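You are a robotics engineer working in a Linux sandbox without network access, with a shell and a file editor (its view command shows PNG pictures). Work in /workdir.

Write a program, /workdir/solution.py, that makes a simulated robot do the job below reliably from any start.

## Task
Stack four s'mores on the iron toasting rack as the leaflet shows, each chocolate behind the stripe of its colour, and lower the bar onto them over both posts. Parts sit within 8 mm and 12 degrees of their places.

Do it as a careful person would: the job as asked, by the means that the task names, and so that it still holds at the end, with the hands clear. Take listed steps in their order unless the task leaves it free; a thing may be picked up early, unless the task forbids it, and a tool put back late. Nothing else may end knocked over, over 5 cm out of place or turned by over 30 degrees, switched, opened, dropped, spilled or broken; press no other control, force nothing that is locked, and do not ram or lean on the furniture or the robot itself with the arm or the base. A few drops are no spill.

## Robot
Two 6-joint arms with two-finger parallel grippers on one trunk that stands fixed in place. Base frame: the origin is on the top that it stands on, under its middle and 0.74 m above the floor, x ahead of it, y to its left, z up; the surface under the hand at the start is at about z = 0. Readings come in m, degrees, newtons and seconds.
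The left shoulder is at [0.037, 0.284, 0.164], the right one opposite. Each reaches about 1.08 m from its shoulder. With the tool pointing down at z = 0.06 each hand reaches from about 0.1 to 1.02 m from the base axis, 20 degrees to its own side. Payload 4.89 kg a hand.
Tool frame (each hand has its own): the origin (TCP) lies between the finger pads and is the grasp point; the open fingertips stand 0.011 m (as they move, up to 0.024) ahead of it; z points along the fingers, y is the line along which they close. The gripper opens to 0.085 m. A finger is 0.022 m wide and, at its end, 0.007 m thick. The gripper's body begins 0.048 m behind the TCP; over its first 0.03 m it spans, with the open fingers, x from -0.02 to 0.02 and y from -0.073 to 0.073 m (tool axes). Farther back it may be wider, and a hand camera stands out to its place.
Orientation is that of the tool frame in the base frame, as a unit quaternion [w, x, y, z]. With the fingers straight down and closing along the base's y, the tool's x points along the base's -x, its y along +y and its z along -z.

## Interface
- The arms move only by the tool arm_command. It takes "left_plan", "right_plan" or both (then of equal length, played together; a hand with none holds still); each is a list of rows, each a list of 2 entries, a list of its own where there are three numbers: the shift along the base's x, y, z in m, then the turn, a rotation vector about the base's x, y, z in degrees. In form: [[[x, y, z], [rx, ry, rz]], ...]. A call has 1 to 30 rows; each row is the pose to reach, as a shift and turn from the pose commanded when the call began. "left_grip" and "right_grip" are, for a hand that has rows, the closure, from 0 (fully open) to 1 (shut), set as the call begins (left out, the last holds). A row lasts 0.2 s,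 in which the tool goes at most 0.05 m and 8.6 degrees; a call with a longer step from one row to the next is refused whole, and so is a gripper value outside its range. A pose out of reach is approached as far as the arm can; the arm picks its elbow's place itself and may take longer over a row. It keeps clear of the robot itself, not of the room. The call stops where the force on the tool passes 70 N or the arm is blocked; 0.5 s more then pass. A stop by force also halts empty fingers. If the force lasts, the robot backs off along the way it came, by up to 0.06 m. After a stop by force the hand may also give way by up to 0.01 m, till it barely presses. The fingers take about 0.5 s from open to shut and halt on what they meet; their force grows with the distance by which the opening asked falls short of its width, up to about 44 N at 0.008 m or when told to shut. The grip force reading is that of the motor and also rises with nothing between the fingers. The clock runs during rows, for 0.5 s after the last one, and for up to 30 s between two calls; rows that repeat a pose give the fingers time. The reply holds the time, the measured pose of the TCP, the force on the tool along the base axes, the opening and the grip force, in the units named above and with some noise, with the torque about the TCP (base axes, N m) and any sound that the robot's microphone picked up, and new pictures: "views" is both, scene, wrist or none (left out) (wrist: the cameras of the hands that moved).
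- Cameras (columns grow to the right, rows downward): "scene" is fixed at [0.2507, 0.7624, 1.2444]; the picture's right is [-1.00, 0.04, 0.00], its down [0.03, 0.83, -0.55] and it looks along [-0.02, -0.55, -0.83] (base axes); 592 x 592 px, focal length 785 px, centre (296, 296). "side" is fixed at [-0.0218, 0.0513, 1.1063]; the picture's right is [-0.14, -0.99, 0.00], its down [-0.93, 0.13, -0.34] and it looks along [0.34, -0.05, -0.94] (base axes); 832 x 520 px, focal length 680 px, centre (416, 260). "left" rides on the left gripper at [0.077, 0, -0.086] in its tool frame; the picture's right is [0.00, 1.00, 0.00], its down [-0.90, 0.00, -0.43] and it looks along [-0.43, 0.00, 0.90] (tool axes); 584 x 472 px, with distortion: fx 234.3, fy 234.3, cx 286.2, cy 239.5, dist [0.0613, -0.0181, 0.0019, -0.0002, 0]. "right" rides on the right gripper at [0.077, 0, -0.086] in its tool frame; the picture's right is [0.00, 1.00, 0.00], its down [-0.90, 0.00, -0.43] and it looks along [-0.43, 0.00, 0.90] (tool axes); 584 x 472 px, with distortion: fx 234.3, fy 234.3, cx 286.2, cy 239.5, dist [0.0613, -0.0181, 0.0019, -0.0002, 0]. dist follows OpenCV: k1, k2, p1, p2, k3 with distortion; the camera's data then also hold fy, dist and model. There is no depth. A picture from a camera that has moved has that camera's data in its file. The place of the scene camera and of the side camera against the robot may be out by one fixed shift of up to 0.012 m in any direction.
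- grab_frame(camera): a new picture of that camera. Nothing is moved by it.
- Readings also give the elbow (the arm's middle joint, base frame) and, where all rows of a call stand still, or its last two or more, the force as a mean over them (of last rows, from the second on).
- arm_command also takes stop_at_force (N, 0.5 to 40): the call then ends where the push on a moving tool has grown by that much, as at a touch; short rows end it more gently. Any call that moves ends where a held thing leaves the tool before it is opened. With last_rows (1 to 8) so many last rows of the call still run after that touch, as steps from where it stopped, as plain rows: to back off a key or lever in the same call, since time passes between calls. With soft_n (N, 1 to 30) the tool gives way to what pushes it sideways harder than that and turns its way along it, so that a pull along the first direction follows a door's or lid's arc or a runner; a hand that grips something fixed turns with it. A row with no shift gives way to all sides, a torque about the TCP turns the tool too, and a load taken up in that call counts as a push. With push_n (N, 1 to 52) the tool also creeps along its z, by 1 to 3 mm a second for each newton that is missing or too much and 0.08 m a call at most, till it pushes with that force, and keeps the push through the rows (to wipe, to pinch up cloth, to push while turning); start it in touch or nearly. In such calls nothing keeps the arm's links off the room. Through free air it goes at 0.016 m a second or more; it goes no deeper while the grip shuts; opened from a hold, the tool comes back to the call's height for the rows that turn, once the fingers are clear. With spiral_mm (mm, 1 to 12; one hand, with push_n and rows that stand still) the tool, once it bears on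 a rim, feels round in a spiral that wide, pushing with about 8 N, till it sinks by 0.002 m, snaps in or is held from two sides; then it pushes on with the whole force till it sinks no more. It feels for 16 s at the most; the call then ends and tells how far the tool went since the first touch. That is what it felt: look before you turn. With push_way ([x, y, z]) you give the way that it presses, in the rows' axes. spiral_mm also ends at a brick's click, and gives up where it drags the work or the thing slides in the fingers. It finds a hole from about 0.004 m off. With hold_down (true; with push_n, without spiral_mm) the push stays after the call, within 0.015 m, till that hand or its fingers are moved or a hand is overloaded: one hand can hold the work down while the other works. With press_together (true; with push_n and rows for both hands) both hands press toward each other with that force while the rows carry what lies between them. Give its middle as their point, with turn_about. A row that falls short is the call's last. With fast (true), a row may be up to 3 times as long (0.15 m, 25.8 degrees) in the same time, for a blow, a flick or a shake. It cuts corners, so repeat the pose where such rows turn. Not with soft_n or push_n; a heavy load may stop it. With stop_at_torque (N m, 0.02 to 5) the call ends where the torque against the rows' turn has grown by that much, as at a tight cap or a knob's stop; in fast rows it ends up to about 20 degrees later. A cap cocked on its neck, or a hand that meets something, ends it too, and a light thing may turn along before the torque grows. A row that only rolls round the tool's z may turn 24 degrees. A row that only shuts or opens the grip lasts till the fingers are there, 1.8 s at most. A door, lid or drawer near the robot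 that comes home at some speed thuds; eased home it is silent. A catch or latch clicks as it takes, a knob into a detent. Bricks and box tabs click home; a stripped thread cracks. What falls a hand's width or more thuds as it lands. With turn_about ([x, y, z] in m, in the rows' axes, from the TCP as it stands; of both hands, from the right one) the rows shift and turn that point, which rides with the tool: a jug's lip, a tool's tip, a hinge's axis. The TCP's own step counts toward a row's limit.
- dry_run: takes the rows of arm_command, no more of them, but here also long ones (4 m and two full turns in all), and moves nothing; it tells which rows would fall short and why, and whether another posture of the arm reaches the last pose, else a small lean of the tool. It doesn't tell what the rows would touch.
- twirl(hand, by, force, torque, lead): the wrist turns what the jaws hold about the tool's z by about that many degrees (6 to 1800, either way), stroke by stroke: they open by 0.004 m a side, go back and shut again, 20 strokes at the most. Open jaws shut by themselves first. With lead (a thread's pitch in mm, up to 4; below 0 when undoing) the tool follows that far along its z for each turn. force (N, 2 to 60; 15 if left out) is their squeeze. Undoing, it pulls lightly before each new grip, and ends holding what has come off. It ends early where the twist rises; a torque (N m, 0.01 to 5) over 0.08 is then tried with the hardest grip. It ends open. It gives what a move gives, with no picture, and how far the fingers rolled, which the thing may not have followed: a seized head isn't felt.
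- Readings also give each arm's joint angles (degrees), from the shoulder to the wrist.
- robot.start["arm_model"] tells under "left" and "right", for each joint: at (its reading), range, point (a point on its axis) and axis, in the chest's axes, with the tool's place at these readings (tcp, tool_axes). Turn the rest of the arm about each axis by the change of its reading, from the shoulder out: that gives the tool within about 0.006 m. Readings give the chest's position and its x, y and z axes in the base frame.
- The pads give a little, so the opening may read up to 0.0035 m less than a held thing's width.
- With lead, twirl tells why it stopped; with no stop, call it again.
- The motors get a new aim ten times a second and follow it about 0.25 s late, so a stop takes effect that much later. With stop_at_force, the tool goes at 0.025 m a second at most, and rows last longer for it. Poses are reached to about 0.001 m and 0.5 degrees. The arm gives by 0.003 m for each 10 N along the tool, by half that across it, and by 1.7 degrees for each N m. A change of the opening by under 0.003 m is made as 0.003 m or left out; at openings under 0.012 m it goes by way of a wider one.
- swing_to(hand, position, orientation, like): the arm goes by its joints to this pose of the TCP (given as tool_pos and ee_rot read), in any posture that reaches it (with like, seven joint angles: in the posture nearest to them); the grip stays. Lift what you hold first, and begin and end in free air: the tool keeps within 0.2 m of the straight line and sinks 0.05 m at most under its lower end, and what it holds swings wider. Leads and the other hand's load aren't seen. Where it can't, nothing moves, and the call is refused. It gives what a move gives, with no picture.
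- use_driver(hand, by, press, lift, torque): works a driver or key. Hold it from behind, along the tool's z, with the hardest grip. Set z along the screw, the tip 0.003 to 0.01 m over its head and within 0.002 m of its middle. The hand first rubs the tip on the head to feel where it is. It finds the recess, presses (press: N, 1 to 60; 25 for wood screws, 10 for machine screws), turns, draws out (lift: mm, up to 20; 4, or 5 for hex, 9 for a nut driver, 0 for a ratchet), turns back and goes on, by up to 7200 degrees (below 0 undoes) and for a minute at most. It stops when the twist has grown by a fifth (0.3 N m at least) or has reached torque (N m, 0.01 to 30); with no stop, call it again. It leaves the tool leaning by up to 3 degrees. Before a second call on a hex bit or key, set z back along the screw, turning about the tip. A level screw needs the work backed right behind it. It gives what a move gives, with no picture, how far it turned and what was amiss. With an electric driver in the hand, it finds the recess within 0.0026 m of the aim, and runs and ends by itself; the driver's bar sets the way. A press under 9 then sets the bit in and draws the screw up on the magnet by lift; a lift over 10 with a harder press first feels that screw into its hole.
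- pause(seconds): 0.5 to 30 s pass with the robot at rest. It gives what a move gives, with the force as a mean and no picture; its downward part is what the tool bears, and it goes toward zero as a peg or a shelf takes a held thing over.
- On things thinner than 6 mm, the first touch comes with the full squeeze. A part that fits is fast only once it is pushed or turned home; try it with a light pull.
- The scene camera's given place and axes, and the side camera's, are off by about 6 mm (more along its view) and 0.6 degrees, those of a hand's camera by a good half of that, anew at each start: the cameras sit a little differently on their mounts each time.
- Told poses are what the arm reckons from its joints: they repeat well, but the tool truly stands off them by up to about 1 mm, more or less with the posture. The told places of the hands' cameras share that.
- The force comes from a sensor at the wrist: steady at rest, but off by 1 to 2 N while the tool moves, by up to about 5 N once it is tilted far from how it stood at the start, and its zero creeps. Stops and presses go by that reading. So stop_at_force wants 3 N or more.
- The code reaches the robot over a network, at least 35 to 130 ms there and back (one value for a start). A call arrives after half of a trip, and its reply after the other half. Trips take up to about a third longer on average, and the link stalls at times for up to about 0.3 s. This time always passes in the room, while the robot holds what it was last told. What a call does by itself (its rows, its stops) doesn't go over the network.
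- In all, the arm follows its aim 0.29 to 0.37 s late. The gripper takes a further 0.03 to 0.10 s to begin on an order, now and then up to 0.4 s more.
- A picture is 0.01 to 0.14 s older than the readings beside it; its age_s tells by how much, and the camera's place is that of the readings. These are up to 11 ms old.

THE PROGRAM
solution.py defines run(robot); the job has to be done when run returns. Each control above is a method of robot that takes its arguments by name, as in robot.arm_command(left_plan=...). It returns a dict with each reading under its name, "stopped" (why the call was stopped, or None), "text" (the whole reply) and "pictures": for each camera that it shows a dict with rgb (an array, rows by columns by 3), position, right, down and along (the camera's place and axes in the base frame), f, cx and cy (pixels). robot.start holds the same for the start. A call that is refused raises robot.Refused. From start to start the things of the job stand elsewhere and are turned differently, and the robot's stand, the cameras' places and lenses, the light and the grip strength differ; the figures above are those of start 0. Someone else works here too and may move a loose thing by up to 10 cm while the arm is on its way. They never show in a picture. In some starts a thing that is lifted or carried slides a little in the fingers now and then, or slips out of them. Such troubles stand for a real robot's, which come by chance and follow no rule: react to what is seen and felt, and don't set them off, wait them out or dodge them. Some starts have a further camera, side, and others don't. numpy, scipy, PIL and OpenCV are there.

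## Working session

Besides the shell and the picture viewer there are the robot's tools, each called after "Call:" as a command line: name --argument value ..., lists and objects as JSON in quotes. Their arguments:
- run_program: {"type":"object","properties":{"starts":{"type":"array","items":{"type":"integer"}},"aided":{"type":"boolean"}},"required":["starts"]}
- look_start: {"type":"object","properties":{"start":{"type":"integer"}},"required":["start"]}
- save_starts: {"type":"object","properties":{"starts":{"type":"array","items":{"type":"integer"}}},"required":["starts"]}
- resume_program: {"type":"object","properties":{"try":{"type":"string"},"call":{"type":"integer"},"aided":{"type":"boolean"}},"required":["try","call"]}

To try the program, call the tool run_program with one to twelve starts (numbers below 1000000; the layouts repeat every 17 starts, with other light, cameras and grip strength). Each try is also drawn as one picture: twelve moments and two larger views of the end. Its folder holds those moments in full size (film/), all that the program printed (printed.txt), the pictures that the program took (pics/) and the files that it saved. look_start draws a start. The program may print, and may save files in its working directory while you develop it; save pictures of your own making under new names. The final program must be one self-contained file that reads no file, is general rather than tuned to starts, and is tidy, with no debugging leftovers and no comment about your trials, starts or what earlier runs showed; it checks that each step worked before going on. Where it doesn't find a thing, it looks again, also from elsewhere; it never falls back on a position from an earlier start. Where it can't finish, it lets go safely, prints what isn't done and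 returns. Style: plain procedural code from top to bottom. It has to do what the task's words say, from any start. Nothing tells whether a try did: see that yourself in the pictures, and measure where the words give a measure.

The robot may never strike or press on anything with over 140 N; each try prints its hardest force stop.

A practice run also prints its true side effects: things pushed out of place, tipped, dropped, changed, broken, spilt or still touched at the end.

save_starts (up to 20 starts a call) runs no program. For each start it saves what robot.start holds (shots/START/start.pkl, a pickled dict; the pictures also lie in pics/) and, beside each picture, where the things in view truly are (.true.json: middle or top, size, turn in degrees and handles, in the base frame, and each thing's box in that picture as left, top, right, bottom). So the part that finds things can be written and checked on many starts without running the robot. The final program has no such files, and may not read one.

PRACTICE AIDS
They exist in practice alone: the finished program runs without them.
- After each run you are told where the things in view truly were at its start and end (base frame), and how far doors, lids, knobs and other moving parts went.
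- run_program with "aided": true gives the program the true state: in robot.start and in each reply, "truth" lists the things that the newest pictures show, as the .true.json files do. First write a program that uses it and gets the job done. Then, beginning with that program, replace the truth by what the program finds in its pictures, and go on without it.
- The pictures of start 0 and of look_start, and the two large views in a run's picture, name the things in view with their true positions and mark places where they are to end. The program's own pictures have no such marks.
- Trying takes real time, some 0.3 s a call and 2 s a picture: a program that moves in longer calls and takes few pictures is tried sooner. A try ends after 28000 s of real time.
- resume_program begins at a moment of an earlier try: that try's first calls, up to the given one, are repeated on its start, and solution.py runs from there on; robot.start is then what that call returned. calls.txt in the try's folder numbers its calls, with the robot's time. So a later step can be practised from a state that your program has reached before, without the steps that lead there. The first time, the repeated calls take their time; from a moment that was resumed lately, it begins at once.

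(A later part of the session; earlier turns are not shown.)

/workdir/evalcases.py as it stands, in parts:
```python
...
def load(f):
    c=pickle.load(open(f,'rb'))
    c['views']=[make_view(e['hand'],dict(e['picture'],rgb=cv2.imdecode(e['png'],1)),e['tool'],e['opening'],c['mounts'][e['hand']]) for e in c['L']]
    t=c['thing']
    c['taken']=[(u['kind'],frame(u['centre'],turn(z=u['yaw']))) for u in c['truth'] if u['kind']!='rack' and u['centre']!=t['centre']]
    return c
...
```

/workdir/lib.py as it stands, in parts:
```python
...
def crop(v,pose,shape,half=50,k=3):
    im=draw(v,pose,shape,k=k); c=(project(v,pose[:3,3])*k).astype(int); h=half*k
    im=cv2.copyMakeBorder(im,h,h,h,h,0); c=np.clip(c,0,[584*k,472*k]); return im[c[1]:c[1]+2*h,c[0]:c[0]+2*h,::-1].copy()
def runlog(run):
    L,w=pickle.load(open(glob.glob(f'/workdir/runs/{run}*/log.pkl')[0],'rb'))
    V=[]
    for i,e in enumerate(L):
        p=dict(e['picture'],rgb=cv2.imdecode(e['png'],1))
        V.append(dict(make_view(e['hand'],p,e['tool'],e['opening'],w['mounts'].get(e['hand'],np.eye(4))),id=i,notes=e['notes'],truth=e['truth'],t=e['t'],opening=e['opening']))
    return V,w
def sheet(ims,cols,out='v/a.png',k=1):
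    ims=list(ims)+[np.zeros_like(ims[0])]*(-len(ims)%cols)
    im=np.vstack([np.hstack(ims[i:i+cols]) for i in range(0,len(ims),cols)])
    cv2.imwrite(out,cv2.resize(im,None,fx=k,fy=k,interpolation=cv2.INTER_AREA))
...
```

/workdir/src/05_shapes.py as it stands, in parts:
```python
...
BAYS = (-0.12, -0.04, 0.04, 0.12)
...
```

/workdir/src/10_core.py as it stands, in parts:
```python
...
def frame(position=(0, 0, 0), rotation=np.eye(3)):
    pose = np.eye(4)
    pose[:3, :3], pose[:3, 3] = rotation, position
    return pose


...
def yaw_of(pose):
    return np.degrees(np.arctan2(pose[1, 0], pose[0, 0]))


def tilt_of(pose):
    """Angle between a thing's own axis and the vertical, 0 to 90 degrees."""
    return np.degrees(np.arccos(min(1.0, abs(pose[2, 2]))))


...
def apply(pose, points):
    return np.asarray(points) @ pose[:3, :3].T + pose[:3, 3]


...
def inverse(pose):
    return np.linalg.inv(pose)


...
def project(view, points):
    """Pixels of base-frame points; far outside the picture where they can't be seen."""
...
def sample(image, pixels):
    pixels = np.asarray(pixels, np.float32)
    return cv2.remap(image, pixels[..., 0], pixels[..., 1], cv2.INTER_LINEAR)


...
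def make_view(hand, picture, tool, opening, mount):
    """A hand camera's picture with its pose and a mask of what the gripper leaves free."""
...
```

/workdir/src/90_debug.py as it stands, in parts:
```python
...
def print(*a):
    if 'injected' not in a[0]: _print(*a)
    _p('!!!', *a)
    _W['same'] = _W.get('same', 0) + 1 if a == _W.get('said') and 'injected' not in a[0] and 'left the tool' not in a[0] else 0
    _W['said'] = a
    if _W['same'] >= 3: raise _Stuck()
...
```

```bash
cd /workdir && cat src/50_stack.py
```

```text
# ---------------------------------------------------------------- planning a move

GRIP = {"cracker": 0.0535, "chocolate": 0.0375, "marshmallow": 0.029, "bar": 0.008}
PLAY = 0.012
LEANS = (0, 12, -12, 22, -22, 32, -32, 40, -40, 48, -48)
HOVER = 0.04


def seat(bay, layer):
    """Where a part belongs, in the rack's frame."""
    below = sum(HEIGHT[kind] for kind in LAYERS[:layer])
    return frame((BAYS[bay], 0, PLATE_TOP + below + HEIGHT[LAYERS[layer]] / 2))


def suits(world, thing, bay):
    """Whether a part is the one that a bay needs next."""
    if LAYERS[len(world["stacks"][bay]):][:1] != (thing["kind"],):
        return False
    if thing["kind"] != "chocolate":
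        return True
    return world["white_above"] is not None and (thing["shade"] > world["white_above"]) == world["white_bays"][bay]


def twins(pose, kind):
    """The poses in which a part fills the same room; the fingers are to close along the y axis of one of them."""
    if kind != "marshmallow" or tilt_of(pose) < 1:
        step = {"marshmallow": 30, "bar": 180}.get(kind, 90)
        return [pose @ frame(rotation=turn(z=yaw)) for yaw in range(0, 360, step)]
    level = np.cross((0, 0, 1), pose[:3, 2])
    level /= np.linalg.norm(level)
    return [frame(pose[:3, 3], np.column_stack([np.cross(y, z), y, z]))
            for z in (pose[:3, 2], -pose[:3, 2]) for y in (level, -level)]


def hold(kind, lean):
    """The tool's pose in the frame of the part that it holds. The fingertips end above the part's underside."""
    axes = pointing_down(0, lean)
    if kind == "marshmallow":
        tips = 0.005 * axes[:, 2]
    else:
        underside = 0.005 if kind == "bar" else -HEIGHT[kind] / 2
        tips = np.array([0, 0, underside + 0.0005 + 0.011 * abs(axes[2, 0])])
    return frame(tips - tip_depth(WIDTH[kind]) * axes[:, 2], axes)


def digging(world, tool, kind):
    """How deep the fingertips would stand in the table or in the rack's plate."""
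    tips = apply(tool, [(x, side * (WIDTH[kind] / 2 + y), tip_depth(WIDTH[kind]))
                        for x, y, side in product((-0.011, 0, 0.011), (0, 0.013), (-1, 1))])
    on_plate = (np.abs(apply(inverse(world["rack"]), tips)[:, :2] - (0, -0.005)) < (0.197, 0.049)).all(1)
    return max((on_plate * PLATE_TOP - tips[:, 2]).max(), 0)


def ruled_out(world, hand, tool):
    """Whether this arm could not reach such a pose before, or the fingers of either hand met something there."""
    return (any(hand == who and gap(tool, pose) < 0.015 and np.abs(tool - pose)[:3, :3].max() < 0.1
                for who, pose in world["refused"])
            or any(gap(tool, pose) < 0.01 and np.abs(np.diag(tool[:3, :3].T @ pose[:3, :3])).min() > 0.99
                   for pose in world["blocked"]))


def burden(world, hand, tool, kind, points):
    """How awkward it is for a hand to grip or free a part at this pose; infinite where it can't."""
    lean = np.degrees(np.arccos(np.clip(-tool[2, 2], -1, 1)))
    cost = strain(hand, tool) + (lean / 15) ** 2 if lean < 63 else np.inf
    if cost == np.inf or ruled_out(world, hand, tool):
        return np.inf
    room = clearance(tool, hand_boxes(WIDTH[kind], WIDTH[kind] + PLAY), points)
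    cost += 600 * max(0.007 - room, 0) + 30 * (room < 0) + 2000 * digging(world, tool, kind)
    return cost if room > -0.0015 else np.inf


def ways(world, kind, pose, points, crosswise=None):
    """For each hand and lean, the cost and the best twin of a pose. The fingers had best close along crosswise."""
    best, poses = {}, twins(pose, kind)
    points = points[np.linalg.norm(points - pose[:3, 3], axis=1) < 0.36]
    for hand, lean in product(SIDE, LEANS):
        grip = hold(kind, lean)
        costs = [burden(world, hand, twin @ grip, kind, points)
                 + (0 if crosswise is None else 3 - 3 * abs(twin[:3, 1] @ crosswise)) for twin in poses]
        best[hand, lean] = min(costs), poses[int(np.argmin(costs))]
    return best


def job_table(world, things, goals, allowed):
    """The cheapest job that takes a thing (row) to a goal (column), for the pairs that are allowed and free."""
    kind, jobs = things[0]["kind"], {}
    around = [obstacles(world, thing) for thing in things]
    picks = [ways(world, kind, thing["pose"], points) for thing, points in zip(things, around)]
    for column, goal in enumerate(goals):
        nearest = int(np.argmin([gap(thing["pose"], goal) for thing in things]))
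        places = ways(world, kind, goal, around[nearest], goal[:3, 1])
        for row, (thing, pick) in enumerate(zip(things, picks)):
            costs = {way: pick[way][0] + places[way][0] + 0.5 * (way[0] != world["hand"]) for way in pick}
            hand, lean = way = min(costs, key=costs.get)
            cost = costs[way] + 100 * covered(thing["pose"], kind, around[row])
            if cost < np.inf and allowed(thing, column) and not covered(goal, kind, around[row]):
                jobs[row, column] = {"thing": thing, "hand": hand, "hold": hold(kind, lean), "from": pick[way][1],
                                     "to": places[way][1], "cost": cost, "bay": None}
    return jobs


def plan(world, layer):
    """The next job of a layer, chosen so that those that are left stay easy; None if there is none."""
    kind = LAYERS[layer]
    things = [thing for thing in world["loose"] if thing["kind"] == kind]
    bays = [bay for bay, stack in enumerate(world["stacks"]) if len(stack) == layer]
    if not things:
        return None
    jobs = job_table(world, things, [world["rack"] @ seat(bay, layer) for bay in bays],
                     lambda thing, column: suits(world, thing, bays[column]))
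    costs = np.full((len(things), len(bays)), 1000.0)
    for cell, job in jobs.items():
        # A part that has strayed may lie on others, so it goes first.
        costs[cell] = job["cost"] - 20 * job["thing"]["strayed"]
    chosen = min(zip(*linear_sum_assignment(costs)), key=lambda cell: costs[cell])
    if chosen in jobs:
        return dict(jobs[chosen], bay=bays[chosen[1]])
    # No grip serves at both ends: the part first goes to a spot that another one has left, to be gripped anew.
    spots = [pose for name, pose in world["spots"] if name == kind]
    jobs = job_table(world, things, spots,
                     lambda thing, column: (thing["strayed"] or tilt_of(thing["pose"]) > 1) and not thing.get("regripped"))
    return min(jobs.values(), key=lambda job: job["cost"], default=None)


def loaded_boxes(kind, grip):
    """The boxes of a hand with one more for the part that it holds."""
    points = apply(inverse(grip), SOLIDS[kind])
    return np.concatenate([hand_boxes(WIDTH[kind], WIDTH[kind]), [[points.min(0), points.max(0)]]])


def can_do(world, job):
    """Whether the arm has a way to the part and on to its place; a pose that it lacks is noted as refused."""
    hand, thing = job["hand"], job["thing"]
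    take_turn(world, hand)
    start = here = tool_pose(world, hand)
    path = []
    for end in ("from", "to"):
        tool = job[end] @ job["hold"]
        boxes = hand_boxes(0.03, WIDE_OPEN) if end == "from" else loaded_boxes(thing["kind"], job["hold"])
        leg = route(world, hand, here, raised(tool, HOVER), boxes, thing if end == "to" else None)
        if leg:
            path += [leg[k] for k in np.linspace(0, len(leg) - 1, 10).astype(int)] + [tool]
        if not leg or "fall short" in world["robot"].dry_run(**{hand + "_plan": rows_of(start, path)})["text"]:
            world["refused"].append((hand, tool))
            return False
        here = raised(tool, HOVER)
    return True


# ---------------------------------------------------------------- taking and leaving things

def soft_opening(world, hand, aim):
    """An opening near aim that the fingers reach in one go, tried in the air: a second step dents soft food."""
    asked = aim
    for _ in range(6):
        landed = set_fingers(world, hand, asked)
        set_fingers(world, hand, WIDTH["marshmallow"] + PLAY)
        if -0.0007 < landed - asked < -0.00015:
            break
        asked = landed + 0.0003 if landed < aim + 0.0008 else landed - 0.0007
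    return asked


def reach_down(world, job, pose):
    """Lowers the open fingers round a thing."""
    kind, tool = job["thing"]["kind"], pose @ job["hold"]
    if lower(world, job["hand"], tool) > (0.008 if kind == "marshmallow" else 0.002):
        world["blocked"].append(tool)
        raise Trouble(f"the fingers met something beside the {kind}")


def close_on(world, job, pose, opening):
    """Grips the thing at this pose, which the fingers bring to their middle, and notes how it is held."""
    hand, thing = job["hand"], job["thing"]
    set_fingers(world, hand, opening)
    tool = tool_pose(world, hand)
    job["hold"] = inverse(shifted(pose, tool[:3, 1] * ((tool[:3, 3] - pose[:3, 3]) @ tool[:3, 1]))) @ tool
    job["back"], thing["pose"], world["job"] = tool, pose, job
    if world["now"][hand + "_grasp_force"] < (0.25 if thing["kind"] == "marshmallow" else 2):
        thing["misses"] = thing.get("misses", 0) + 1
        raise Trouble(f"the fingers missed the {thing['kind']}")


def see_in_hand(view, job):
    """The pose of the thing between the fingers, or None where it isn't seen there."""
    kind, expected = job["thing"]["kind"], view["tool"] @ inverse(job["hold"])
    firm, slid = (fit_pose([view], expected, SHAPES[kind], (0.003, 0.003, z, 0, 0, 0), (8, 5, 3, 2))
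                  for z in (0, 0.003))
    as_firm, as_slid = likeness(view, firm, kind), likeness(view, slid, kind)
    if max(as_firm, as_slid) < 0.5:
        return None
    if kind == "marshmallow":
        # Squeezed, its outline tells its place less well than the grip does.
        return expected
    return slid if as_slid > as_firm + 0.12 else firm


def holding(world, job):
    """Whether the thing is still between the fingers; a marshmallow gives too little force to go by."""
    force = world["now"][job["hand"] + "_grasp_force"]
    if job["thing"]["kind"] == "marshmallow":
        return force > 0.6 or see_in_hand(look(world, job["hand"]), job) is not None
    return force > 2


def carry(world, job, goal):
    """Takes the held thing to just above a pose and gives the view from there."""
    hand, thing = job["hand"], job["thing"]
    path = route(world, hand, tool_pose(world, hand), raised(goal @ job["hold"], HOVER),
                 loaded_boxes(thing["kind"], job["hold"]), thing)
    if not path:
        raise Trouble(f"there is no clear way for the {thing['kind']}")
    move(world, {hand: path})
    if not holding(world, job):
        raise Trouble(f"the {thing['kind']} has slipped out of the fingers")
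    return look(world, hand)


def let_go(world, job):
    """Opens the fingers and draws the hand back."""
    set_fingers(world, job["hand"], WIDTH[job["thing"]["kind"]] + PLAY)
    world["job"] = None
    lift(world, job["hand"], HOVER)


# ---------------------------------------------------------------- stacking

def see_rack(world, view, held=()):
    """The rack's pose in a view from above it."""
    view = masked(view, stacked(world) + list(held))
    rack = fit_pose([view], world["rack"], SHAPES["rack"], (0.0005, 0.0005, 0, 0, 0, 0.1), (4, 3, 2))
    if likeness(view, rack, "rack") < 0.55 or gap(rack, world["rack"]) > 0.003:
        raise Trouble("the rack has moved")
    return rack


def see_again(view, pose, kind, within, least=0.55):
    """A part's pose in a view from close by, where it is about where it should be."""
    tried = []
    for radius, count in ((0, 1), (0.006, 6), (0.013, 10), (0.02, 14)):
        if radius < 2.5 * within and max((score for score, _ in tried), default=0) < 0.75:
            fits = [slide_to_fit([view], shifted(pose, shift), kind) for shift in disc((0, 0, 0), radius, count)]
            tried += [(likeness(view, fitted, kind), fitted) for fitted in fits]
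    score, seen = max(tried, key=lambda entry: entry[0])
    if score < least or gap(seen, pose) > within:
        raise Trouble(f"the {kind} is not where it was")
    return seen


def pick_up(world, job):
    """Looks at a part from above and from between the fingers, and grips it."""
    hand, thing, kind = job["hand"], job["thing"], job["thing"]["kind"]
    travel(world, {hand: raised(job["from"] @ job["hold"], HOVER)}, WIDTH[kind] + PLAY)
    opening = GRIP[kind]
    if kind == "marshmallow":
        opening = soft_opening(world, hand, opening - 0.0008 * min(thing.get("misses", 0), 3))
    view = look(world, hand)
    thing["doubted"] = True
    pose = see_again(view, job["from"], kind, 0.01)
    thing["doubted"] = False
    pose = settle(showing(thing["views"], pose, kind) + [view], job["from"], kind)
    pose = see_again(view, min(twins(pose, kind), key=lambda twin: np.abs(twin - job["from"]).sum()), kind, 0.003)
    reach_down(world, job, pose)
    close_on(world, job, see_again(look(world, hand), pose, kind, 0.003, 0.45), opening)


def nearest_twin(goal, pose, kind):
    """The goal, turned about the vertical to that of its twins which is nearest to the pose."""
    off = wrap(yaw_of(pose) - yaw_of(goal))
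    return goal @ frame(rotation=turn(z=off if kind == "marshmallow" else 90 * round(off / 90)))


def set_down(world, job, layer):
    """Carries the held part to its goal, sets it down there and notes its pose as seen afterwards."""
    hand, thing, kind = job["hand"], job["thing"], job["thing"]["kind"]
    view = carry(world, job, job["to"])
    pose = see_in_hand(view, job)
    if pose is None:
        raise Trouble(f"the {kind} has slid in the fingers")
    goal = job["to"] if job["bay"] is None else see_rack(world, view, [(kind, pose)]) @ seat(job["bay"], layer)
    goal = nearest_twin(goal, pose, kind)
    slide = max((view["tool"] @ inverse(job["hold"]))[2, 3] - pose[2, 3], 0)
    if lower(world, hand, raised(goal, 0.0005) @ inverse(raised(pose, slide)) @ view["tool"]) > slide + 0.004:
        raise Trouble(f"the {kind} met something above its place")
    thing["pose"] = goal
    let_go(world, job)
    view = look(world, hand)
    thing.update(pose=see_again(view, goal, kind, 0.012), views=[view], regripped=job["bay"] is None)


def accept(world, thing):
    """Counts a loose part as stacked if it sits well on a bay that needs it."""
    local = inverse(world["rack"]) @ thing["pose"]
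    for bay, stack in enumerate(world["stacks"]):
        if suits(world, thing, bay):
            goal = seat(bay, len(stack))
            if (gap(local, goal) < 0.005 and abs(local[2, 3] - goal[2, 3]) < 0.003 and tilt_of(local) < 1
                    and (thing["kind"] == "marshmallow" or abs(wrap(yaw_of(local), 90)) < 7)):
                stack.append(dict(thing, seat=local))
                world["loose"] = [other for other in world["loose"] if other is not thing]


def layers_done(world):
    return min(len(stack) for stack in world["stacks"])


def next_job(world, layer):
    """The next job that an arm can do."""
    for _ in range(150):
        job = plan(world, layer)
        if job is None:
            break
        if can_do(world, job):
            return job
    world["blocked"].clear()
    raise Trouble(f"no {LAYERS[layer]} can be brought to the rack")


def stack_layer(world):
    """Puts the next layer on all four bays."""
    layer = layers_done(world)
    for _ in range(12):
        job = next_job(world, layer)
        pick_up(world, job)
        set_down(world, job, layer)
        accept(world, job["thing"])
        if tilt_of(job["from"]) < 1 and not job["thing"]["strayed"]:
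            world["spots"].append((LAYERS[layer], job["from"]))
        if layers_done(world) > layer:
            return
    raise Trouble("the parts do not stay in their places")
```

```bash
cd /workdir && cat src/90_debug.py; cat story.py; cat evalcases.py; cat mkcases.py; cat lib.py; ls; ls runs | tail -30
```

```text
# ======== DEVELOPMENT ONLY
import time, pickle, functools, traceback
np.set_printoptions(precision=1, suppress=True, linewidth=200)
_T0 = time.time(); _LOG = []; _W = {}
_print = print; _TXT = []
def _p(*a): _TXT.append(' '.join(map(str, (f"[{time.time()-_T0:4.0f}s t={_W['w']['now']['t']:.0f}]", *a))))
class _Stuck(BaseException): pass
def print(*a):
    if 'injected' not in a[0]: _print(*a)
    _p('!!!', *a)
    _W['same'] = _W.get('same', 0) + 1 if a == _W.get('said') and 'injected' not in a[0] and 'left the tool' not in a[0] else 0
    _W['said'] = a
    if _W['same'] >= 3: raise _Stuck()
def _f(P): return None if P is None else f"({P[0,3]*1e3:.1f},{P[1,3]*1e3:.1f},{P[2,3]*1e3:.1f} yaw {yaw_of(P):.1f} tilt {tilt_of(P):.0f})"
def _wrap(name, after=None, before=None):
    f = globals()[name]
    def g(*a, **k):
        if before: before(*a, **k)
        try: r = f(*a, **k)
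        except (ValueError, cv2.error):
            _p('CRASH', traceback.format_exc()); raise
        if after: after(r, *a, **k)
        return r
    globals()[name] = g
def _truth(P, kind):
    n = {'rack': 'iron', 'cracker': 'graham', 'chocolate': 'choc', 'marshmallow': 'marsh', 'bar': 'bar'}[kind]
    T = [t for t in _W.get('truth') or [] if n in t['name']]
    if not T: return ''
    t = min(T, key=lambda t: np.linalg.norm(P[:3, 3] - t['centre']))
    return f" TRUTH-est {(t['centre']-P[:3,3])*1e3} yaw {wrap(t['yaw']-yaw_of(P),90):.1f} tilt {t['tilt']}"
def _view(r, hand, p, tool, opening, mount):
    r['id'] = len(_LOG)
    w = _W['w']
    _LOG.append(dict(hand=hand, picture={k: v for k, v in p.items() if k != 'rgb'}, png=cv2.imencode('.png', p['rgb'])[1], tool=tool,
                     opening=opening, truth=_W.get('truth'), t=w['now']['t'], notes=[]))
_wrap('make_view', _view)
def _note(view, *a): _LOG[view['id']]['notes'].append(a)
def _surveyed(r, w):
    n = len(w['loose']); old = _W.get('loose', [])
    new = [t for t in w['loose'] if not any(np.abs(t['pose'] - o).max() < 0.01 and gap(t['pose'], o) < 0.002 for o in old)]
    _W['loose'] = [t['pose'] for t in w['loose']]
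    _p('SURVEY to view', len(_LOG), 'rack', _f(w['rack']), 'bar', _f(w['bar']['pose']), 'leaflet', _f(w['leaflet']), 'white', w['white_bays'], 'stacks', [len(s) for s in w['stacks']], 'loose', n, 'missing', [missing(w, k) for k in HEIGHT], ''.join(f"\n   {t['kind']} {_f(t['pose'])} {t['shade']:.0f}" for t in new))
_wrap('survey', _surveyed, lambda w: _W.update(w=w))
_wrap('calibrate', lambda r, w, h, v: _p('calibrated', h, w['mounts'][h][:3, 3] * 1e3, turn_of(w['mounts'][h][:3, :3]), _f(w['rack'])))
_wrap('can_do', lambda r, w, j: _p('JOB' if r else 'refused', j['hand'], j['thing']['kind'], _f(j['from']), '-> bay', j.get('bay'), _f(j['to']), 'lean', round(tilt_of(j['hold']))))
_wrap('lower', lambda r, w, h, g: _p('  lowered: left %.1f' % (r * 1e3), (w['now']['stopped'] or '')[:60], 'off', (tool_pose(w, h)[:3, 3] - g[:3, 3]) * 1e3, 'F', w['now'][h + '_force'], 'T', w['now'][h + '_wrist_torque']))
_wrap('soft_opening', lambda r, w, h, a: _p('  soft %.1f' % (r * 1e3)))
_wrap('close_on', lambda r, w, j, p, o: _p('  gripped %.1f' % (o * 1e3), w['now'][j['hand'] + '_grip_width'], w['now'][j['hand'] + '_grasp_force'], 'F', w['now'][j['hand'] + '_force']))
_see_again = see_again
def see_again(view, pose, kind, within, least=0.55):
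    _note(view, 'again', kind, pose, within)
    try:
        s = _see_again(view, pose, kind, within, least)
    except Trouble:
        s = slide_to_fit([view], pose, kind)
        _p('  see FAILED', view['id'], (s[:3, 3] - pose[:3, 3]) * 1e3, 'like %.2f' % likeness(view, s, kind), _truth(pose, kind))
        raise
    _p('  see', view['id'], (s[:3, 3] - pose[:3, 3]) * 1e3, 'yaw %.1f like %.2f' % (wrap(yaw_of(s) - yaw_of(pose)), likeness(view, s, kind)), _truth(s, kind))
    return s
def _inhand(r, v, j):
    kind, e = j['thing']['kind'], v['tool'] @ inverse(j['hold']); _note(v, 'hand', kind, e)
    if r is None: _p('  in hand NONE', v['id'], 'like %.2f' % likeness(v, e, kind), _truth(e, kind))
    else: _p('  in hand', v['id'], (r[:3, 3] - e[:3, 3]) @ v['tool'][:3, :3] * 1e3, 'tilt %.1f like %.2f' % (tilt_of(r), likeness(v, r, kind)), 'grip', _W['w']['now'][v['hand'] + '_grasp_force'], _truth(r, kind))
_wrap('see_in_hand', _inhand)
def _rack(w, v, held=()):
    _note(v, 'rack', w['rack'], stacked(w) + list(held)); m = masked(v, stacked(w) + list(held))
    r = fit_pose([m], w['rack'], SHAPES["rack"], (0.0005, 0.0005, 0, 0, 0, 0.1), (4, 3, 2))
    _p('  rack', (r[:3, 3] - w['rack'][:3, 3]) * 1e3, '%.2f like %.2f' % (yaw_of(r) - yaw_of(w['rack']), likeness(m, r, 'rack')))
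_wrap('see_rack', None, _rack)
def _still(r, views, pose, kind, least=0.66, share=None):
    if pose is None: return
    V = showing(views, pose, kind, share); q = quality(V, pose if r is None else r, kind)
    if r is None or q < least + 0.1: _p('  still', kind, _f(pose), 'views', len(V), 'q %.2f of %.2f' % (q, least), 'GONE' if r is None else '')
_wrap('still_there', _still)
_wrap('see_eyes', lambda r, v, p: _p('  eyes', v['id'], ends_off(r, p)[:, :2].ravel() * 1e3, 'like %.2f %.2f' % (likeness(v, r, 'bar'), likeness(v, r, 'eyes'))), lambda v, p: _note(v, 'eyes', p))
_wrap('bar_off', lambda r, w, j, g: (_W.get('off') != str(r)) and (_W.update(off=str(r)) or _p('  bar off', r.ravel() * 1e3)))
_wrap('ends_off', lambda r, p, g: traceback.extract_stack()[-3].name == 'bar_is_on' and _p('  final ends', r.ravel() * 1e3))
_wrap('bar_is_on', lambda r, w: _p('bar_is_on', r))
_run = run
class _Robot:
    def __init__(s, r): s.r = r; s.start = r.start
    def __getattr__(s, n): return getattr(s.r, n)
    def dry_run(s, **k):
        r = s.r.dry_run(**k)
        if 'short' in r['text']: _p('  dry:', r['text'][:230])
        return r
    def grab_frame(s, **k):
        r = s.r.grab_frame(**k); _W['truth'] = r.get('truth')
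        return r
_wrap('holding', lambda r, w, j: r or _p('  not holding', w['now'][j['hand'] + '_grasp_force'], w['now'][j['hand'] + '_grip_width']))
def run(robot):
    robot = _Robot(robot)
    try:
        _run(robot)
    except _Stuck:
        _print('STUCK', [len(s) for s in _W['w']['stacks']])
    except Exception:
        print(traceback.format_exc())
    w = {k: v for k, v in _W['w'].items() if k not in ('robot', 'now', 'job')}
    for t in w['loose'] + sum(w['stacks'], []): t.pop('views', None)
    pickle.dump((_LOG, w), open('log.pkl', 'wb'))
    _p('end')
    open('log.txt', 'w').write('\n'.join(_TXT) + '\n')
import sys,re,glob
def story(run,tail=None,full=False):
    L=open(glob.glob(f'/workdir/runs/{run}*/log.txt')[0]).read().split('\n'); out=[]
    for l in L:
        l=re.sub(r'^\[ *\d+s t=(\d+)\]',r'\1',l)
        if 'SURVEY' in l: l=re.sub(r'rack \(.*?\) bar (\(.*?\)|None) leaflet .*? stacks',r'bar \1 stacks',l)
        if full or re.search('JOB|refused|INJECT|!!!|SURVEY|^   (cracker|choc|marsh)|FAILED|CRASH|GONE',l): out.append(l.replace('Looking again, as ','')[:190])
    return out
if __name__=='__main__':
    o=story(sys.argv[1],full=len(sys.argv)>4); a,b=float(sys.argv[2]),float(sys.argv[3]); t=0
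    for l in o:
        m=re.match(r'(\d+) ',l)
        if m: t=int(m.group(1))
        if a<=t<=b: print(l)
from lib import *
import sys,os
from multiprocessing import Pool
def load(f):
    c=pickle.load(open(f,'rb'))
    c['views']=[make_view(e['hand'],dict(e['picture'],rgb=cv2.imdecode(e['png'],1)),e['tool'],e['opening'],c['mounts'][e['hand']]) for e in c['L']]
    t=c['thing']
    c['taken']=[(u['kind'],frame(u['centre'],turn(z=u['yaw']))) for u in c['truth'] if u['kind']!='rack' and u['centre']!=t['centre']]
    return c
def one(f):
    cv2.setNumThreads(1)
    c=load(f); t=c['thing']; kind=t['kind']; t0=time.time()
    rack=[u for u in c['truth'] if u['kind']=='rack']
    if '103' in f and t['tilt']%180<3 and t['centre'][0]<0.27 and abs(t['centre'][1])<0.13: return None
    best=None; n=0
    for V in ([c['views'][:8]]+([c['views']] if len(c['views'])>8 else [])):
        for lift in (0,-0.015,0.025):
            F=find(V,kind,2 if kind=='marshmallow' else 1,c['taken'],lift)
            near=[p for p in F if gap(p,frame(t['centre']))<0.02]
            n+=len(F)-len(near)
            if near: best=near[0]; break
        if best is not None: break
    name=os.path.basename(f)[9:-4]; tt=min(t['tilt'],180-t['tilt'])
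    if best is None: return f"{name} {kind} tilt {tt} MISSED others {n} {time.time()-t0:.0f}s"
    e=(best[:3,3]-t['centre'])*1e3; bad=np.abs(e).max()>2.6 or abs(tilt_of(best)-tt)>(5 if kind!='marshmallow' else 11)
    q=quality(showing(V,best,kind),best,kind)
    return f"{name} {kind} tilt {tt} est {tilt_of(best):.0f} err {e.round(1)} q {q:.2f} v{len(V)} others {n} {time.time()-t0:.0f}s {'BAD' if bad else ''}"
if __name__=='__main__':
    fs=[f for f in sorted(glob.glob('cases/*.pkl')) if len(sys.argv)<2 or any(a in f for a in sys.argv[1:])]
    with Pool(2) as p: R=[r for r in p.map(one,fs,1) if r]
    open('/tmp/cases.txt','w').write('\n'.join(R)+'\n')
    for r in R:
        if 'BAD' in r or 'MISSED' in r or len(sys.argv)>1: print(r)
    print(len(R),'cases; bad',sum('BAD' in r for r in R),'missed',sum('MISSED' in r for r in R))
"""Collect the first survey round(s) after each drop, with truth."""
from lib import *
import re,os,sys
KIND=lambda n:'cracker' if 'graham' in n else 'chocolate' if 'choc' in n else 'marshmallow' if 'marsh' in n else 'rack' if 'iron' in n else None
os.makedirs('cases',exist_ok=True)
for f in sorted(sum((glob.glob(f'runs/{p}*/log.txt') for p in sys.argv[1:]),[])):
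    run=f.split('/')[1]; L,w=pickle.load(open(f.replace('.txt','.pkl'),'rb'))
    ends=[int(x) for x in re.findall(r'SURVEY to view (\d+)',open(f).read())]
    seen=[]; first=None
    for e in ends:
        i=e
        while i>0 and L[i-1]['opening']>0.08 and not L[i-1]['notes'] and i-1>=max([0]+[x for x in ends if x<e]): i-=1
        T={}
        for x in L[i:e]:
            for t in x['truth'] or []:
                if KIND(t['name']): T[(KIND(t['name']),*np.round(np.array(t['centre'])*200).astype(int))]=dict(t,kind=KIND(t['name']))
        T=list(T.values())
        U=[]
        for t in T:
            if not any(u['kind']==t['kind'] and np.linalg.norm(np.subtract(u['centre'],t['centre']))<0.004 for u in U): U.append(t)
        T=U
        if first is None: first=T; continue
        for t in T:
            c=np.array(t['centre']); 
            if t['kind']=='rack' or any(np.linalg.norm(c-u['centre'])<0.008 for u in first+seen if u['kind']==t['kind']): continue
            loc=apply(inverse(w['rack']),c)
            if abs(loc[1])<0.005 and min(abs(loc[0]-b) for b in BAYS)<0.005 and t['tilt']%180<3: continue
            seen.append(t)
            pickle.dump(dict(run=run,L=L[i:e],mounts=w['mounts'],rack=w['rack'],thing=t,truth=T),open(f'cases/{run}_{e}_{len(seen)}.pkl','wb'))
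            print(run[4:],e,e-i,t['kind'],np.round(c*1e3).astype(int),t['yaw'],t['tilt'],end=' | ')
    print()
import glob
for _f in sorted(glob.glob('/workdir/src/[0-8]*.py')): exec(compile(open(_f).read(),_f,'exec'))
import dev,mont,time,pickle
np.set_printoptions(precision=2,suppress=True,linewidth=170)
def tool(S,h): q=S[h+'_ee_rot']; return frame(S[h+'_tool_pos'],Rotation.from_quat([*q[1:],q[0]]).as_matrix())
CAL=pickle.load(open('/workdir/cal.pkl','rb'))
def data(calibrated=True,only=None):
    for s,f in dev.runs():
        if (calibrated and s<30) or (only and s not in only): continue
        st,L,T=dev.getlog(f)
        V=[dict(make_view(h,p,tool(S,h),S[h+'_grip_width'],CAL[s,h][0] if calibrated else np.eye(4)),tag=tag,hand=h) for tag,h,S,p,tr in L]
        yield s,V,T
def draw(v,pose,shape,im=None,k=1,col=(255,0,0)):
    if im is None: im=cv2.resize(v['rgb'].astype(np.uint8),None,fx=k,fy=k,interpolation=cv2.INTER_CUBIC)
    for b,_,sp in shape:
        p,n=outline(v,pose,b,sp/2)
        for q in (project(v,apply(pose,p))+0.5)*k-0.5: cv2.circle(im,tuple(np.round(q).astype(int)),0,col,-1)
    return im
def patch(v,pose,z,hx,hy,res):
    g=np.stack(np.meshgrid(np.arange(-hx,hx,res),-np.arange(-hy,hy,res),[z]),-1)[:,:,0]
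    return sample(v['rgb'],project(v,apply(pose,g))).clip(0,255).astype(np.uint8)
def crop(v,pose,shape,half=50,k=3):
    im=draw(v,pose,shape,k=k); c=(project(v,pose[:3,3])*k).astype(int); h=half*k
    im=cv2.copyMakeBorder(im,h,h,h,h,0); c=np.clip(c,0,[584*k,472*k]); return im[c[1]:c[1]+2*h,c[0]:c[0]+2*h,::-1].copy()
def runlog(run):
    L,w=pickle.load(open(glob.glob(f'/workdir/runs/{run}*/log.pkl')[0],'rb'))
    V=[]
    for i,e in enumerate(L):
        p=dict(e['picture'],rgb=cv2.imdecode(e['png'],1))
        V.append(dict(make_view(e['hand'],p,e['tool'],e['opening'],w['mounts'].get(e['hand'],np.eye(4))),id=i,notes=e['notes'],truth=e['truth'],t=e['t'],opening=e['opening']))
    return V,w
def sheet(ims,cols,out='v/a.png',k=1):
    ims=list(ims)+[np.zeros_like(ims[0])]*(-len(ims)%cols)
    im=np.vstack([np.hstack(ims[i:i+cols]) for i in range(0,len(ims),cols)])
    cv2.imwrite(out,cv2.resize(im,None,fx=k,fy=k,interpolation=cv2.INTER_AREA))
def bgr(v): return v['rgb'].astype(np.uint8)[:,:,::-1]
J.pkl
S.pkl
__pycache__
base.txt
build.sh
c1.pkl
c2.pkl
cal.pkl
cases
dev.py
ed.py
evalcases.py
exp
kin.py
lib.py
mkcases.py
mont.py
o1.txt
o2.txt
pics
reach.pkl
runs
shots
solution.py
src
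src_bak1
src_bak2
start0
story.py
t.py
t2.py
v
w43.pkl
w47.pkl
015_start81
015_start82
016_start75
017_start41
017_start70
017_start75
017_start85
017_start86
017_start89
018_start100
018_start101
018_start90
018_start91
018_start92
018_start93
018_start95
018_start96
018_start97
019_start102
019_start103
019_start104
019_start105
019_start106
019_start107
019_start108
019_start109
019_start110
019_start111
019_start112
019_start114
```

View /workdir/start0/pics/000_side.png

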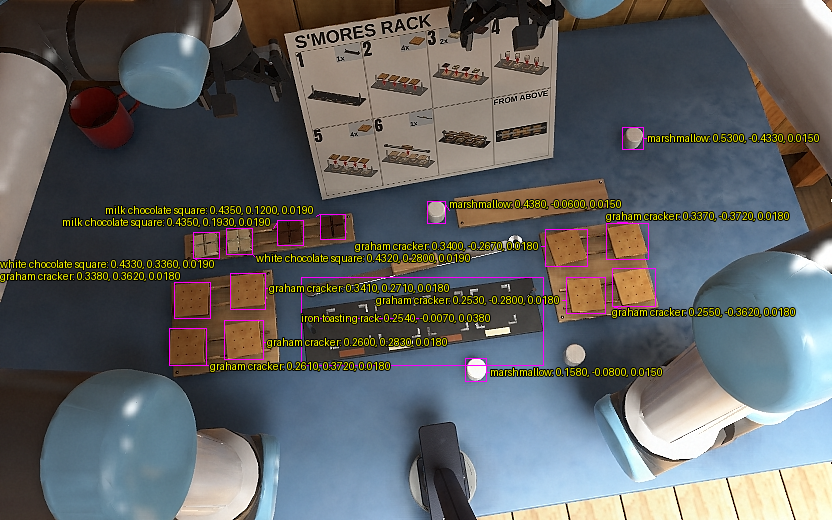

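```bash
cd /workdir && for r in runs/019*; do echo "$r: $(tail -n 2 $r/printed.txt | tr '\n' ' ' | cut -c1-220)"; done; cat ed.py; ls runs/019_start103 | head -20
```

```text
runs/019_start102: Looking again, as no cracker can be brought to the rack. STUCK [4, 4, 4, 3] 
runs/019_start103: Looking again, as no cracker can be brought to the rack. Not done: the bays hold [3, 4, 4, 4] of 4 parts each, and the bar is not on. 
runs/019_start104: Looking again, as the fingers met something beside the chocolate. STUCK [1, 2, 2, 1] 
runs/019_start105: Looking again, as the cracker is not where it was. STUCK [4, 3, 4, 4] 
runs/019_start106: Looking again, as the marshmallow is not where it was. The four s'mores are stacked and the bar is on them. 
runs/019_start107: Looking again, as no cracker can be brought to the rack. STUCK [4, 4, 3, 3] 
runs/019_start108: Looking again, as the cracker is not where it was. The four s'mores are stacked and the bar is on them. 
runs/019_start109: Looking again, as the fingers met something beside the chocolate. The four s'mores are stacked and the bar is on them. 
runs/019_start110: Looking again, as row 1 steps farther than a row can; nothing moved. The four s'mores are stacked and the bar is on them. 
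runs/019_start111: Looking again, as the fingers missed the marshmallow. The four s'mores are stacked and the bar is on them. 
runs/019_start112: Looking again, as no chocolate can be brought to the rack. STUCK [2, 2, 2, 1] 
runs/019_start114: Looking again, as no chocolate can be brought to the rack. STUCK [2, 2, 2, 1] 
def sub(f,a,b):
    p='/workdir/src/'+f; s=open(p).read()
    assert s.count(a)==1,(f,a,s.count(a))
    open(p,'w').write(s.replace(a,b))
def between(f,a,b,new):
    p='/workdir/src/'+f; s=open(p).read()
    i=s.index(a); j=s.index(b,i) if b else len(s)
    open(p,'w').write(s[:i]+new+s[j:])
calls.txt
film
film.png
log.pkl
log.txt
printed.txt
solution.py
```

```bash
cd /workdir && ls runs/019_start104/film; cat > /tmp/a.py <<'E'
from lib import *
ims=[]
for r in (102,104,105,107,112,114):
    V,w=runlog(f'019_start{r}')
    print(r,[ (t['kind'],(t['pose'][:3,3]*1e3).round(),round(tilt_of(t['pose']))) for t in w['loose'] if t['strayed']], [len(s) for s in w['stacks']], w['rack'][:3,3]*1e3, yaw_of(w['rack']))
    T={}
    for v in V[-20:]:
        for t in v['truth'] or []:
            if 'iron' not in t['name'] and ('graham' in t['name'] or 'choc' in t['name']) and (abs(t['centre'][2]-0.0185)>0.001 or t['tilt']>1):
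                loc=apply(inverse(w['rack']),t['centre'])
                if abs(loc[1])<0.005 and min(abs(loc[0]-b) for b in BAYS)<0.005 and t['tilt']%180<3: continue
                T[tuple(np.round(np.array(t['centre'])*200))]=(t['name'],t['centre'],t['yaw'],t['tilt'],(loc*1e3).round())
    for t in T.values(): print('    ',t)
E
python3 - < /tmp/a.py
```

```text
00_0s.png
01_27s.png
02_50s.png
03_68s.png
04_128s.png
05_171s.png
06_228s.png
07_272s.png
08_349s.png
09_417s.png
10_524s.png
11_596s.png
102 [] [4, 4, 4, 3] [259.3   -7.82   0.  ] -90.11041386918527
     ('graham cracker', [0.214, -0.049, 0.013], -91.0, 159, array([ 41., -45.,  13.]))
104 [('marshmallow', array([  69., -205.,   15.]), 0), ('chocolate', array([406., 158.,   4.]), 0)] [1, 2, 2, 1] [275.33 100.19   0.  ] -89.91158802650764
     ('white chocolate square', [0.406, 0.158, 0.004], 176.0, 0, array([-58., 131.,   4.]))
105 [('cracker', array([329., 126.,  11.]), 9)] [4, 3, 4, 4] [287.89 -18.     0.  ] -90.0931087054203
     ('graham cracker', [0.329, 0.126, 0.014], -164.0, 24, array([-144.,   41.,   14.]))
107 [] [4, 4, 3, 3] [171.32  49.19   0.  ] -105.4441932795964
     ('graham cracker', [0.225, 0.073, 0.03], -104.0, 149, array([-37.,  45.,  30.]))
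     ('graham cracker', [0.244, 0.153, 0.031], -14.0, 148, array([-119.,   42.,   31.]))
112 [('marshmallow', array([230., -75.,  33.]), 0)] [2, 2, 2, 1] [230.3   42.98   0.  ] -90.02259732705151
114 [('chocolate', array([388., 140.,   9.]), 5)] [2, 2, 2, 1] [276.7   -2.63   0.  ] -90.93716899997494
     ('white chocolate square', [0.388, 0.14, 0.01], -129.0, 5, array([-144.,  109.,   10.]))
```

```bash
cd /workdir && cat > /tmp/a.py <<'E'
from lib import *
ims=[]
for r,c in ((102,(0.214,-0.049,0.013)),(104,(0.406,0.158,0.004)),(105,(0.329,0.126,0.014)),(107,(0.235,0.11,0.03)),(112,(0.23,-0.075,0.02)),(114,(0.388,0.14,0.01))):
    V,w=runlog(f'019_start{r}')
    W=[v for v in V[-20:] if v['opening']>0.08]
    W=sorted(W,key=lambda v:np.linalg.norm(v['pose'][:2,3]-c[:2])+ (0 if sample(v['free'],project(v,np.array([c]))[None]).min()>0.9 else 1))[:2]
    for v in W: ims.append(crop(v,frame(c),[],half=80,k=2))
sheet(ims,4)
E
python3 - < /tmp/a.py
```

```text
(no output)
```

View /workdir/v/a.png

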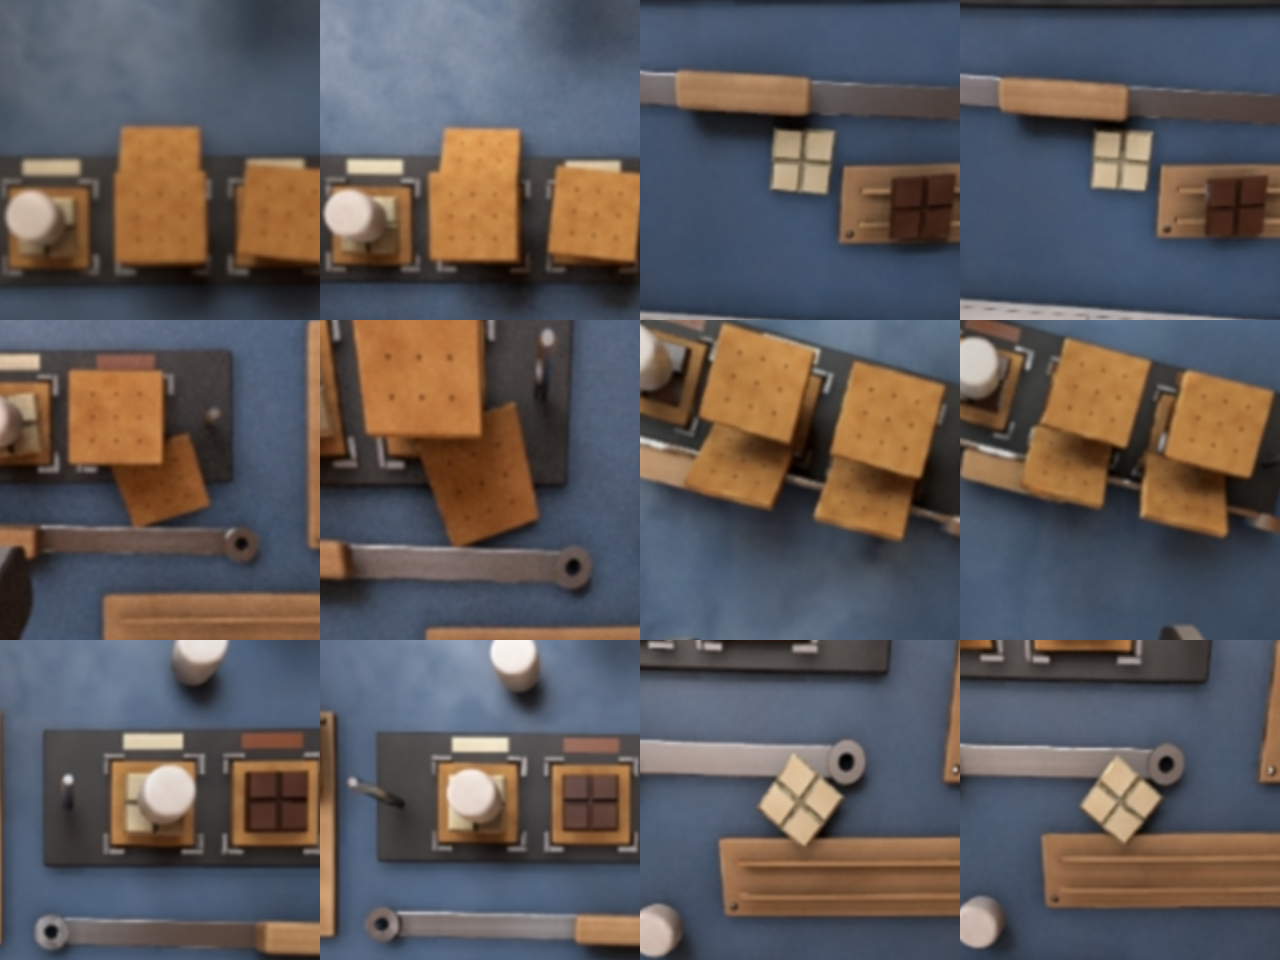

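```bash
cd /workdir && ls runs | tr '\n' ' '; cat > /tmp/a.py <<'E'
from lib import *
import os
ims=[]; done={}
for d in sorted(os.listdir('runs'),reverse=True):
    s=int(d.split('start')[1])
    if s%17 in done or not os.path.exists(f'runs/{d}/log.pkl'): continue
    try:
        L,w=pickle.load(open(f'runs/{d}/log.pkl','rb'))
        if len(w['mounts'])<2 or len(L)<14: continue
    except Exception as e: continue
    done[s%17]=d
print(done)
for k in sorted(done):
    L,w=pickle.load(open(f'runs/{done[k]}/log.pkl','rb'))
    V=[make_view(e['hand'],dict(e['picture'],rgb=cv2.imdecode(e['png'],1)),e['tool'],e['opening'],w['mounts'][e['hand']]) for e in L[:8]]
    g=np.stack(np.meshgrid(np.arange(0.62,0.08,-0.003),np.arange(0.7,-0.56,-0.003),[0.008],indexing='ij'),-1)[:,:,0]
    acc=0;ws=0
    for v in V:
        p=project(v,g); wt=(sample(v['free'],p)>0.99)*np.exp(-np.linalg.norm(g[...,:2]-v['pose'][:2,3],axis=-1)/0.02)
        acc=acc+sample(v['rgb'],p)*wt[...,None]; ws=ws+wt
    im=(acc/(ws[...,None]+1e-30)).clip(0,255).astype(np.uint8)[:,:,::-1].copy()
    cv2.putText(im,str(k),(5,20),0,0.7,(0,255,255),2); ims.append(im)
sheet(ims,3)
E
python3 - < /tmp/a.py
```

```text
002_start0 003_start0 004_start0 005_start19 005_start24 006_start34 006_start35 006_start37 006_start39 006_start41 006_start43 006_start44 006_start47 006_start48 006_start49 007_start43 007_start47 008_start37 008_start41 008_start43 008_start44 008_start47 008_start48 009_start51 009_start52 009_start55 009_start56 009_start57 009_start59 009_start62 009_start63 009_start66 009_start67 010_start44 010_start56 010_start59 010_start63 011_start44 011_start56 012_start44 012_start56 012_start59 013_start44 013_start47 013_start56 013_start63 014_start48 015_start70 015_start71 015_start75 015_start77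 015_start81 015_start82 016_start75 017_start41 017_start70 017_start75 017_start85 017_start86 017_start89 018_start100 018_start101 018_start90 018_start91 018_start92 018_start93 018_start95 018_start96 018_start97 019_start102 019_start103 019_start104 019_start105 019_start106 019_start107 019_start108 019_start109 019_start110 019_start111 019_start112 019_start114 {12: '019_start114', 10: '019_start112', 9: '019_start111', 8: '019_start110', 7: '019_start109', 6: '019_start108', 5: '019_start107', 4: '019_start106', 3: '019_start105', 2: '019_start104', 1: '019_start103', 0: '019_start102', 11: '018_start96', 16: '018_start101', 15: '018_start100', 14: '015_start82', 13: '015_start81'}
```

View /workdir/v/a.png

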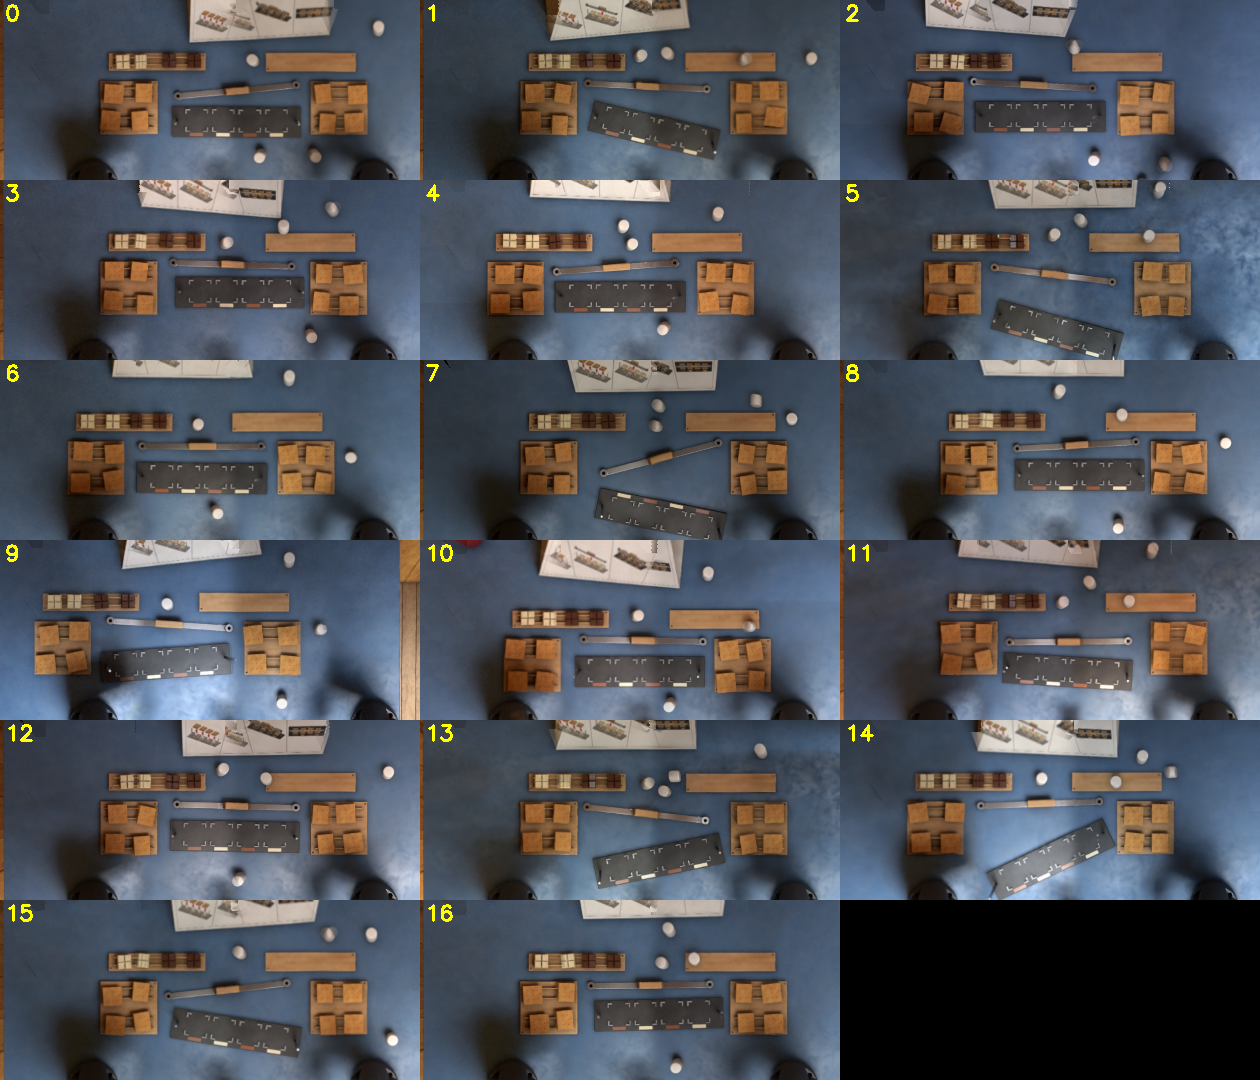

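```bash
cd /workdir && cat > /tmp/a.py <<'E'
from lib import *
V,w=runlog('019_start110')
W=[v for v in V if v['opening']>0.08 and not v['notes']]
W=W[-8:]
print([ (v['id'],(v['pose'][:3,3]*1e3).round()) for v in W])
ims=[]
for z in (0.008,0.015):
    g=np.stack(np.meshgrid(np.arange(0.48,0.2,-0.0007),np.arange(0.44,-0.44,-0.0007),[z],indexing='ij'),-1)[:,:,0]
    acc=0;ws=0
    for v in W:
        p=project(v,g); wt=(sample(v['free'],p)>0.99)*np.exp(-np.linalg.norm(g[...,:2]-v['pose'][:2,3],axis=-1)/0.01)
        acc=acc+sample(v['rgb'],p)*wt[...,None]; ws=ws+wt
    ims.append((acc/(ws[...,None]+1e-30)).clip(0,255).astype(np.uint8)[:,:,::-1].copy())
sheet(ims,1)
E
python3 - < /tmp/a.py
```

```text
[(154, array([348., 425., 337.])), (155, array([ 350., -144.,  337.])), (156, array([349., 155., 337.])), (157, array([ 351., -414.,  336.])), (158, array([287., 156., 333.])), (159, array([ 288., -413.,  331.])), (160, array([287., 425., 333.])), (161, array([ 289., -144.,  330.]))]
```

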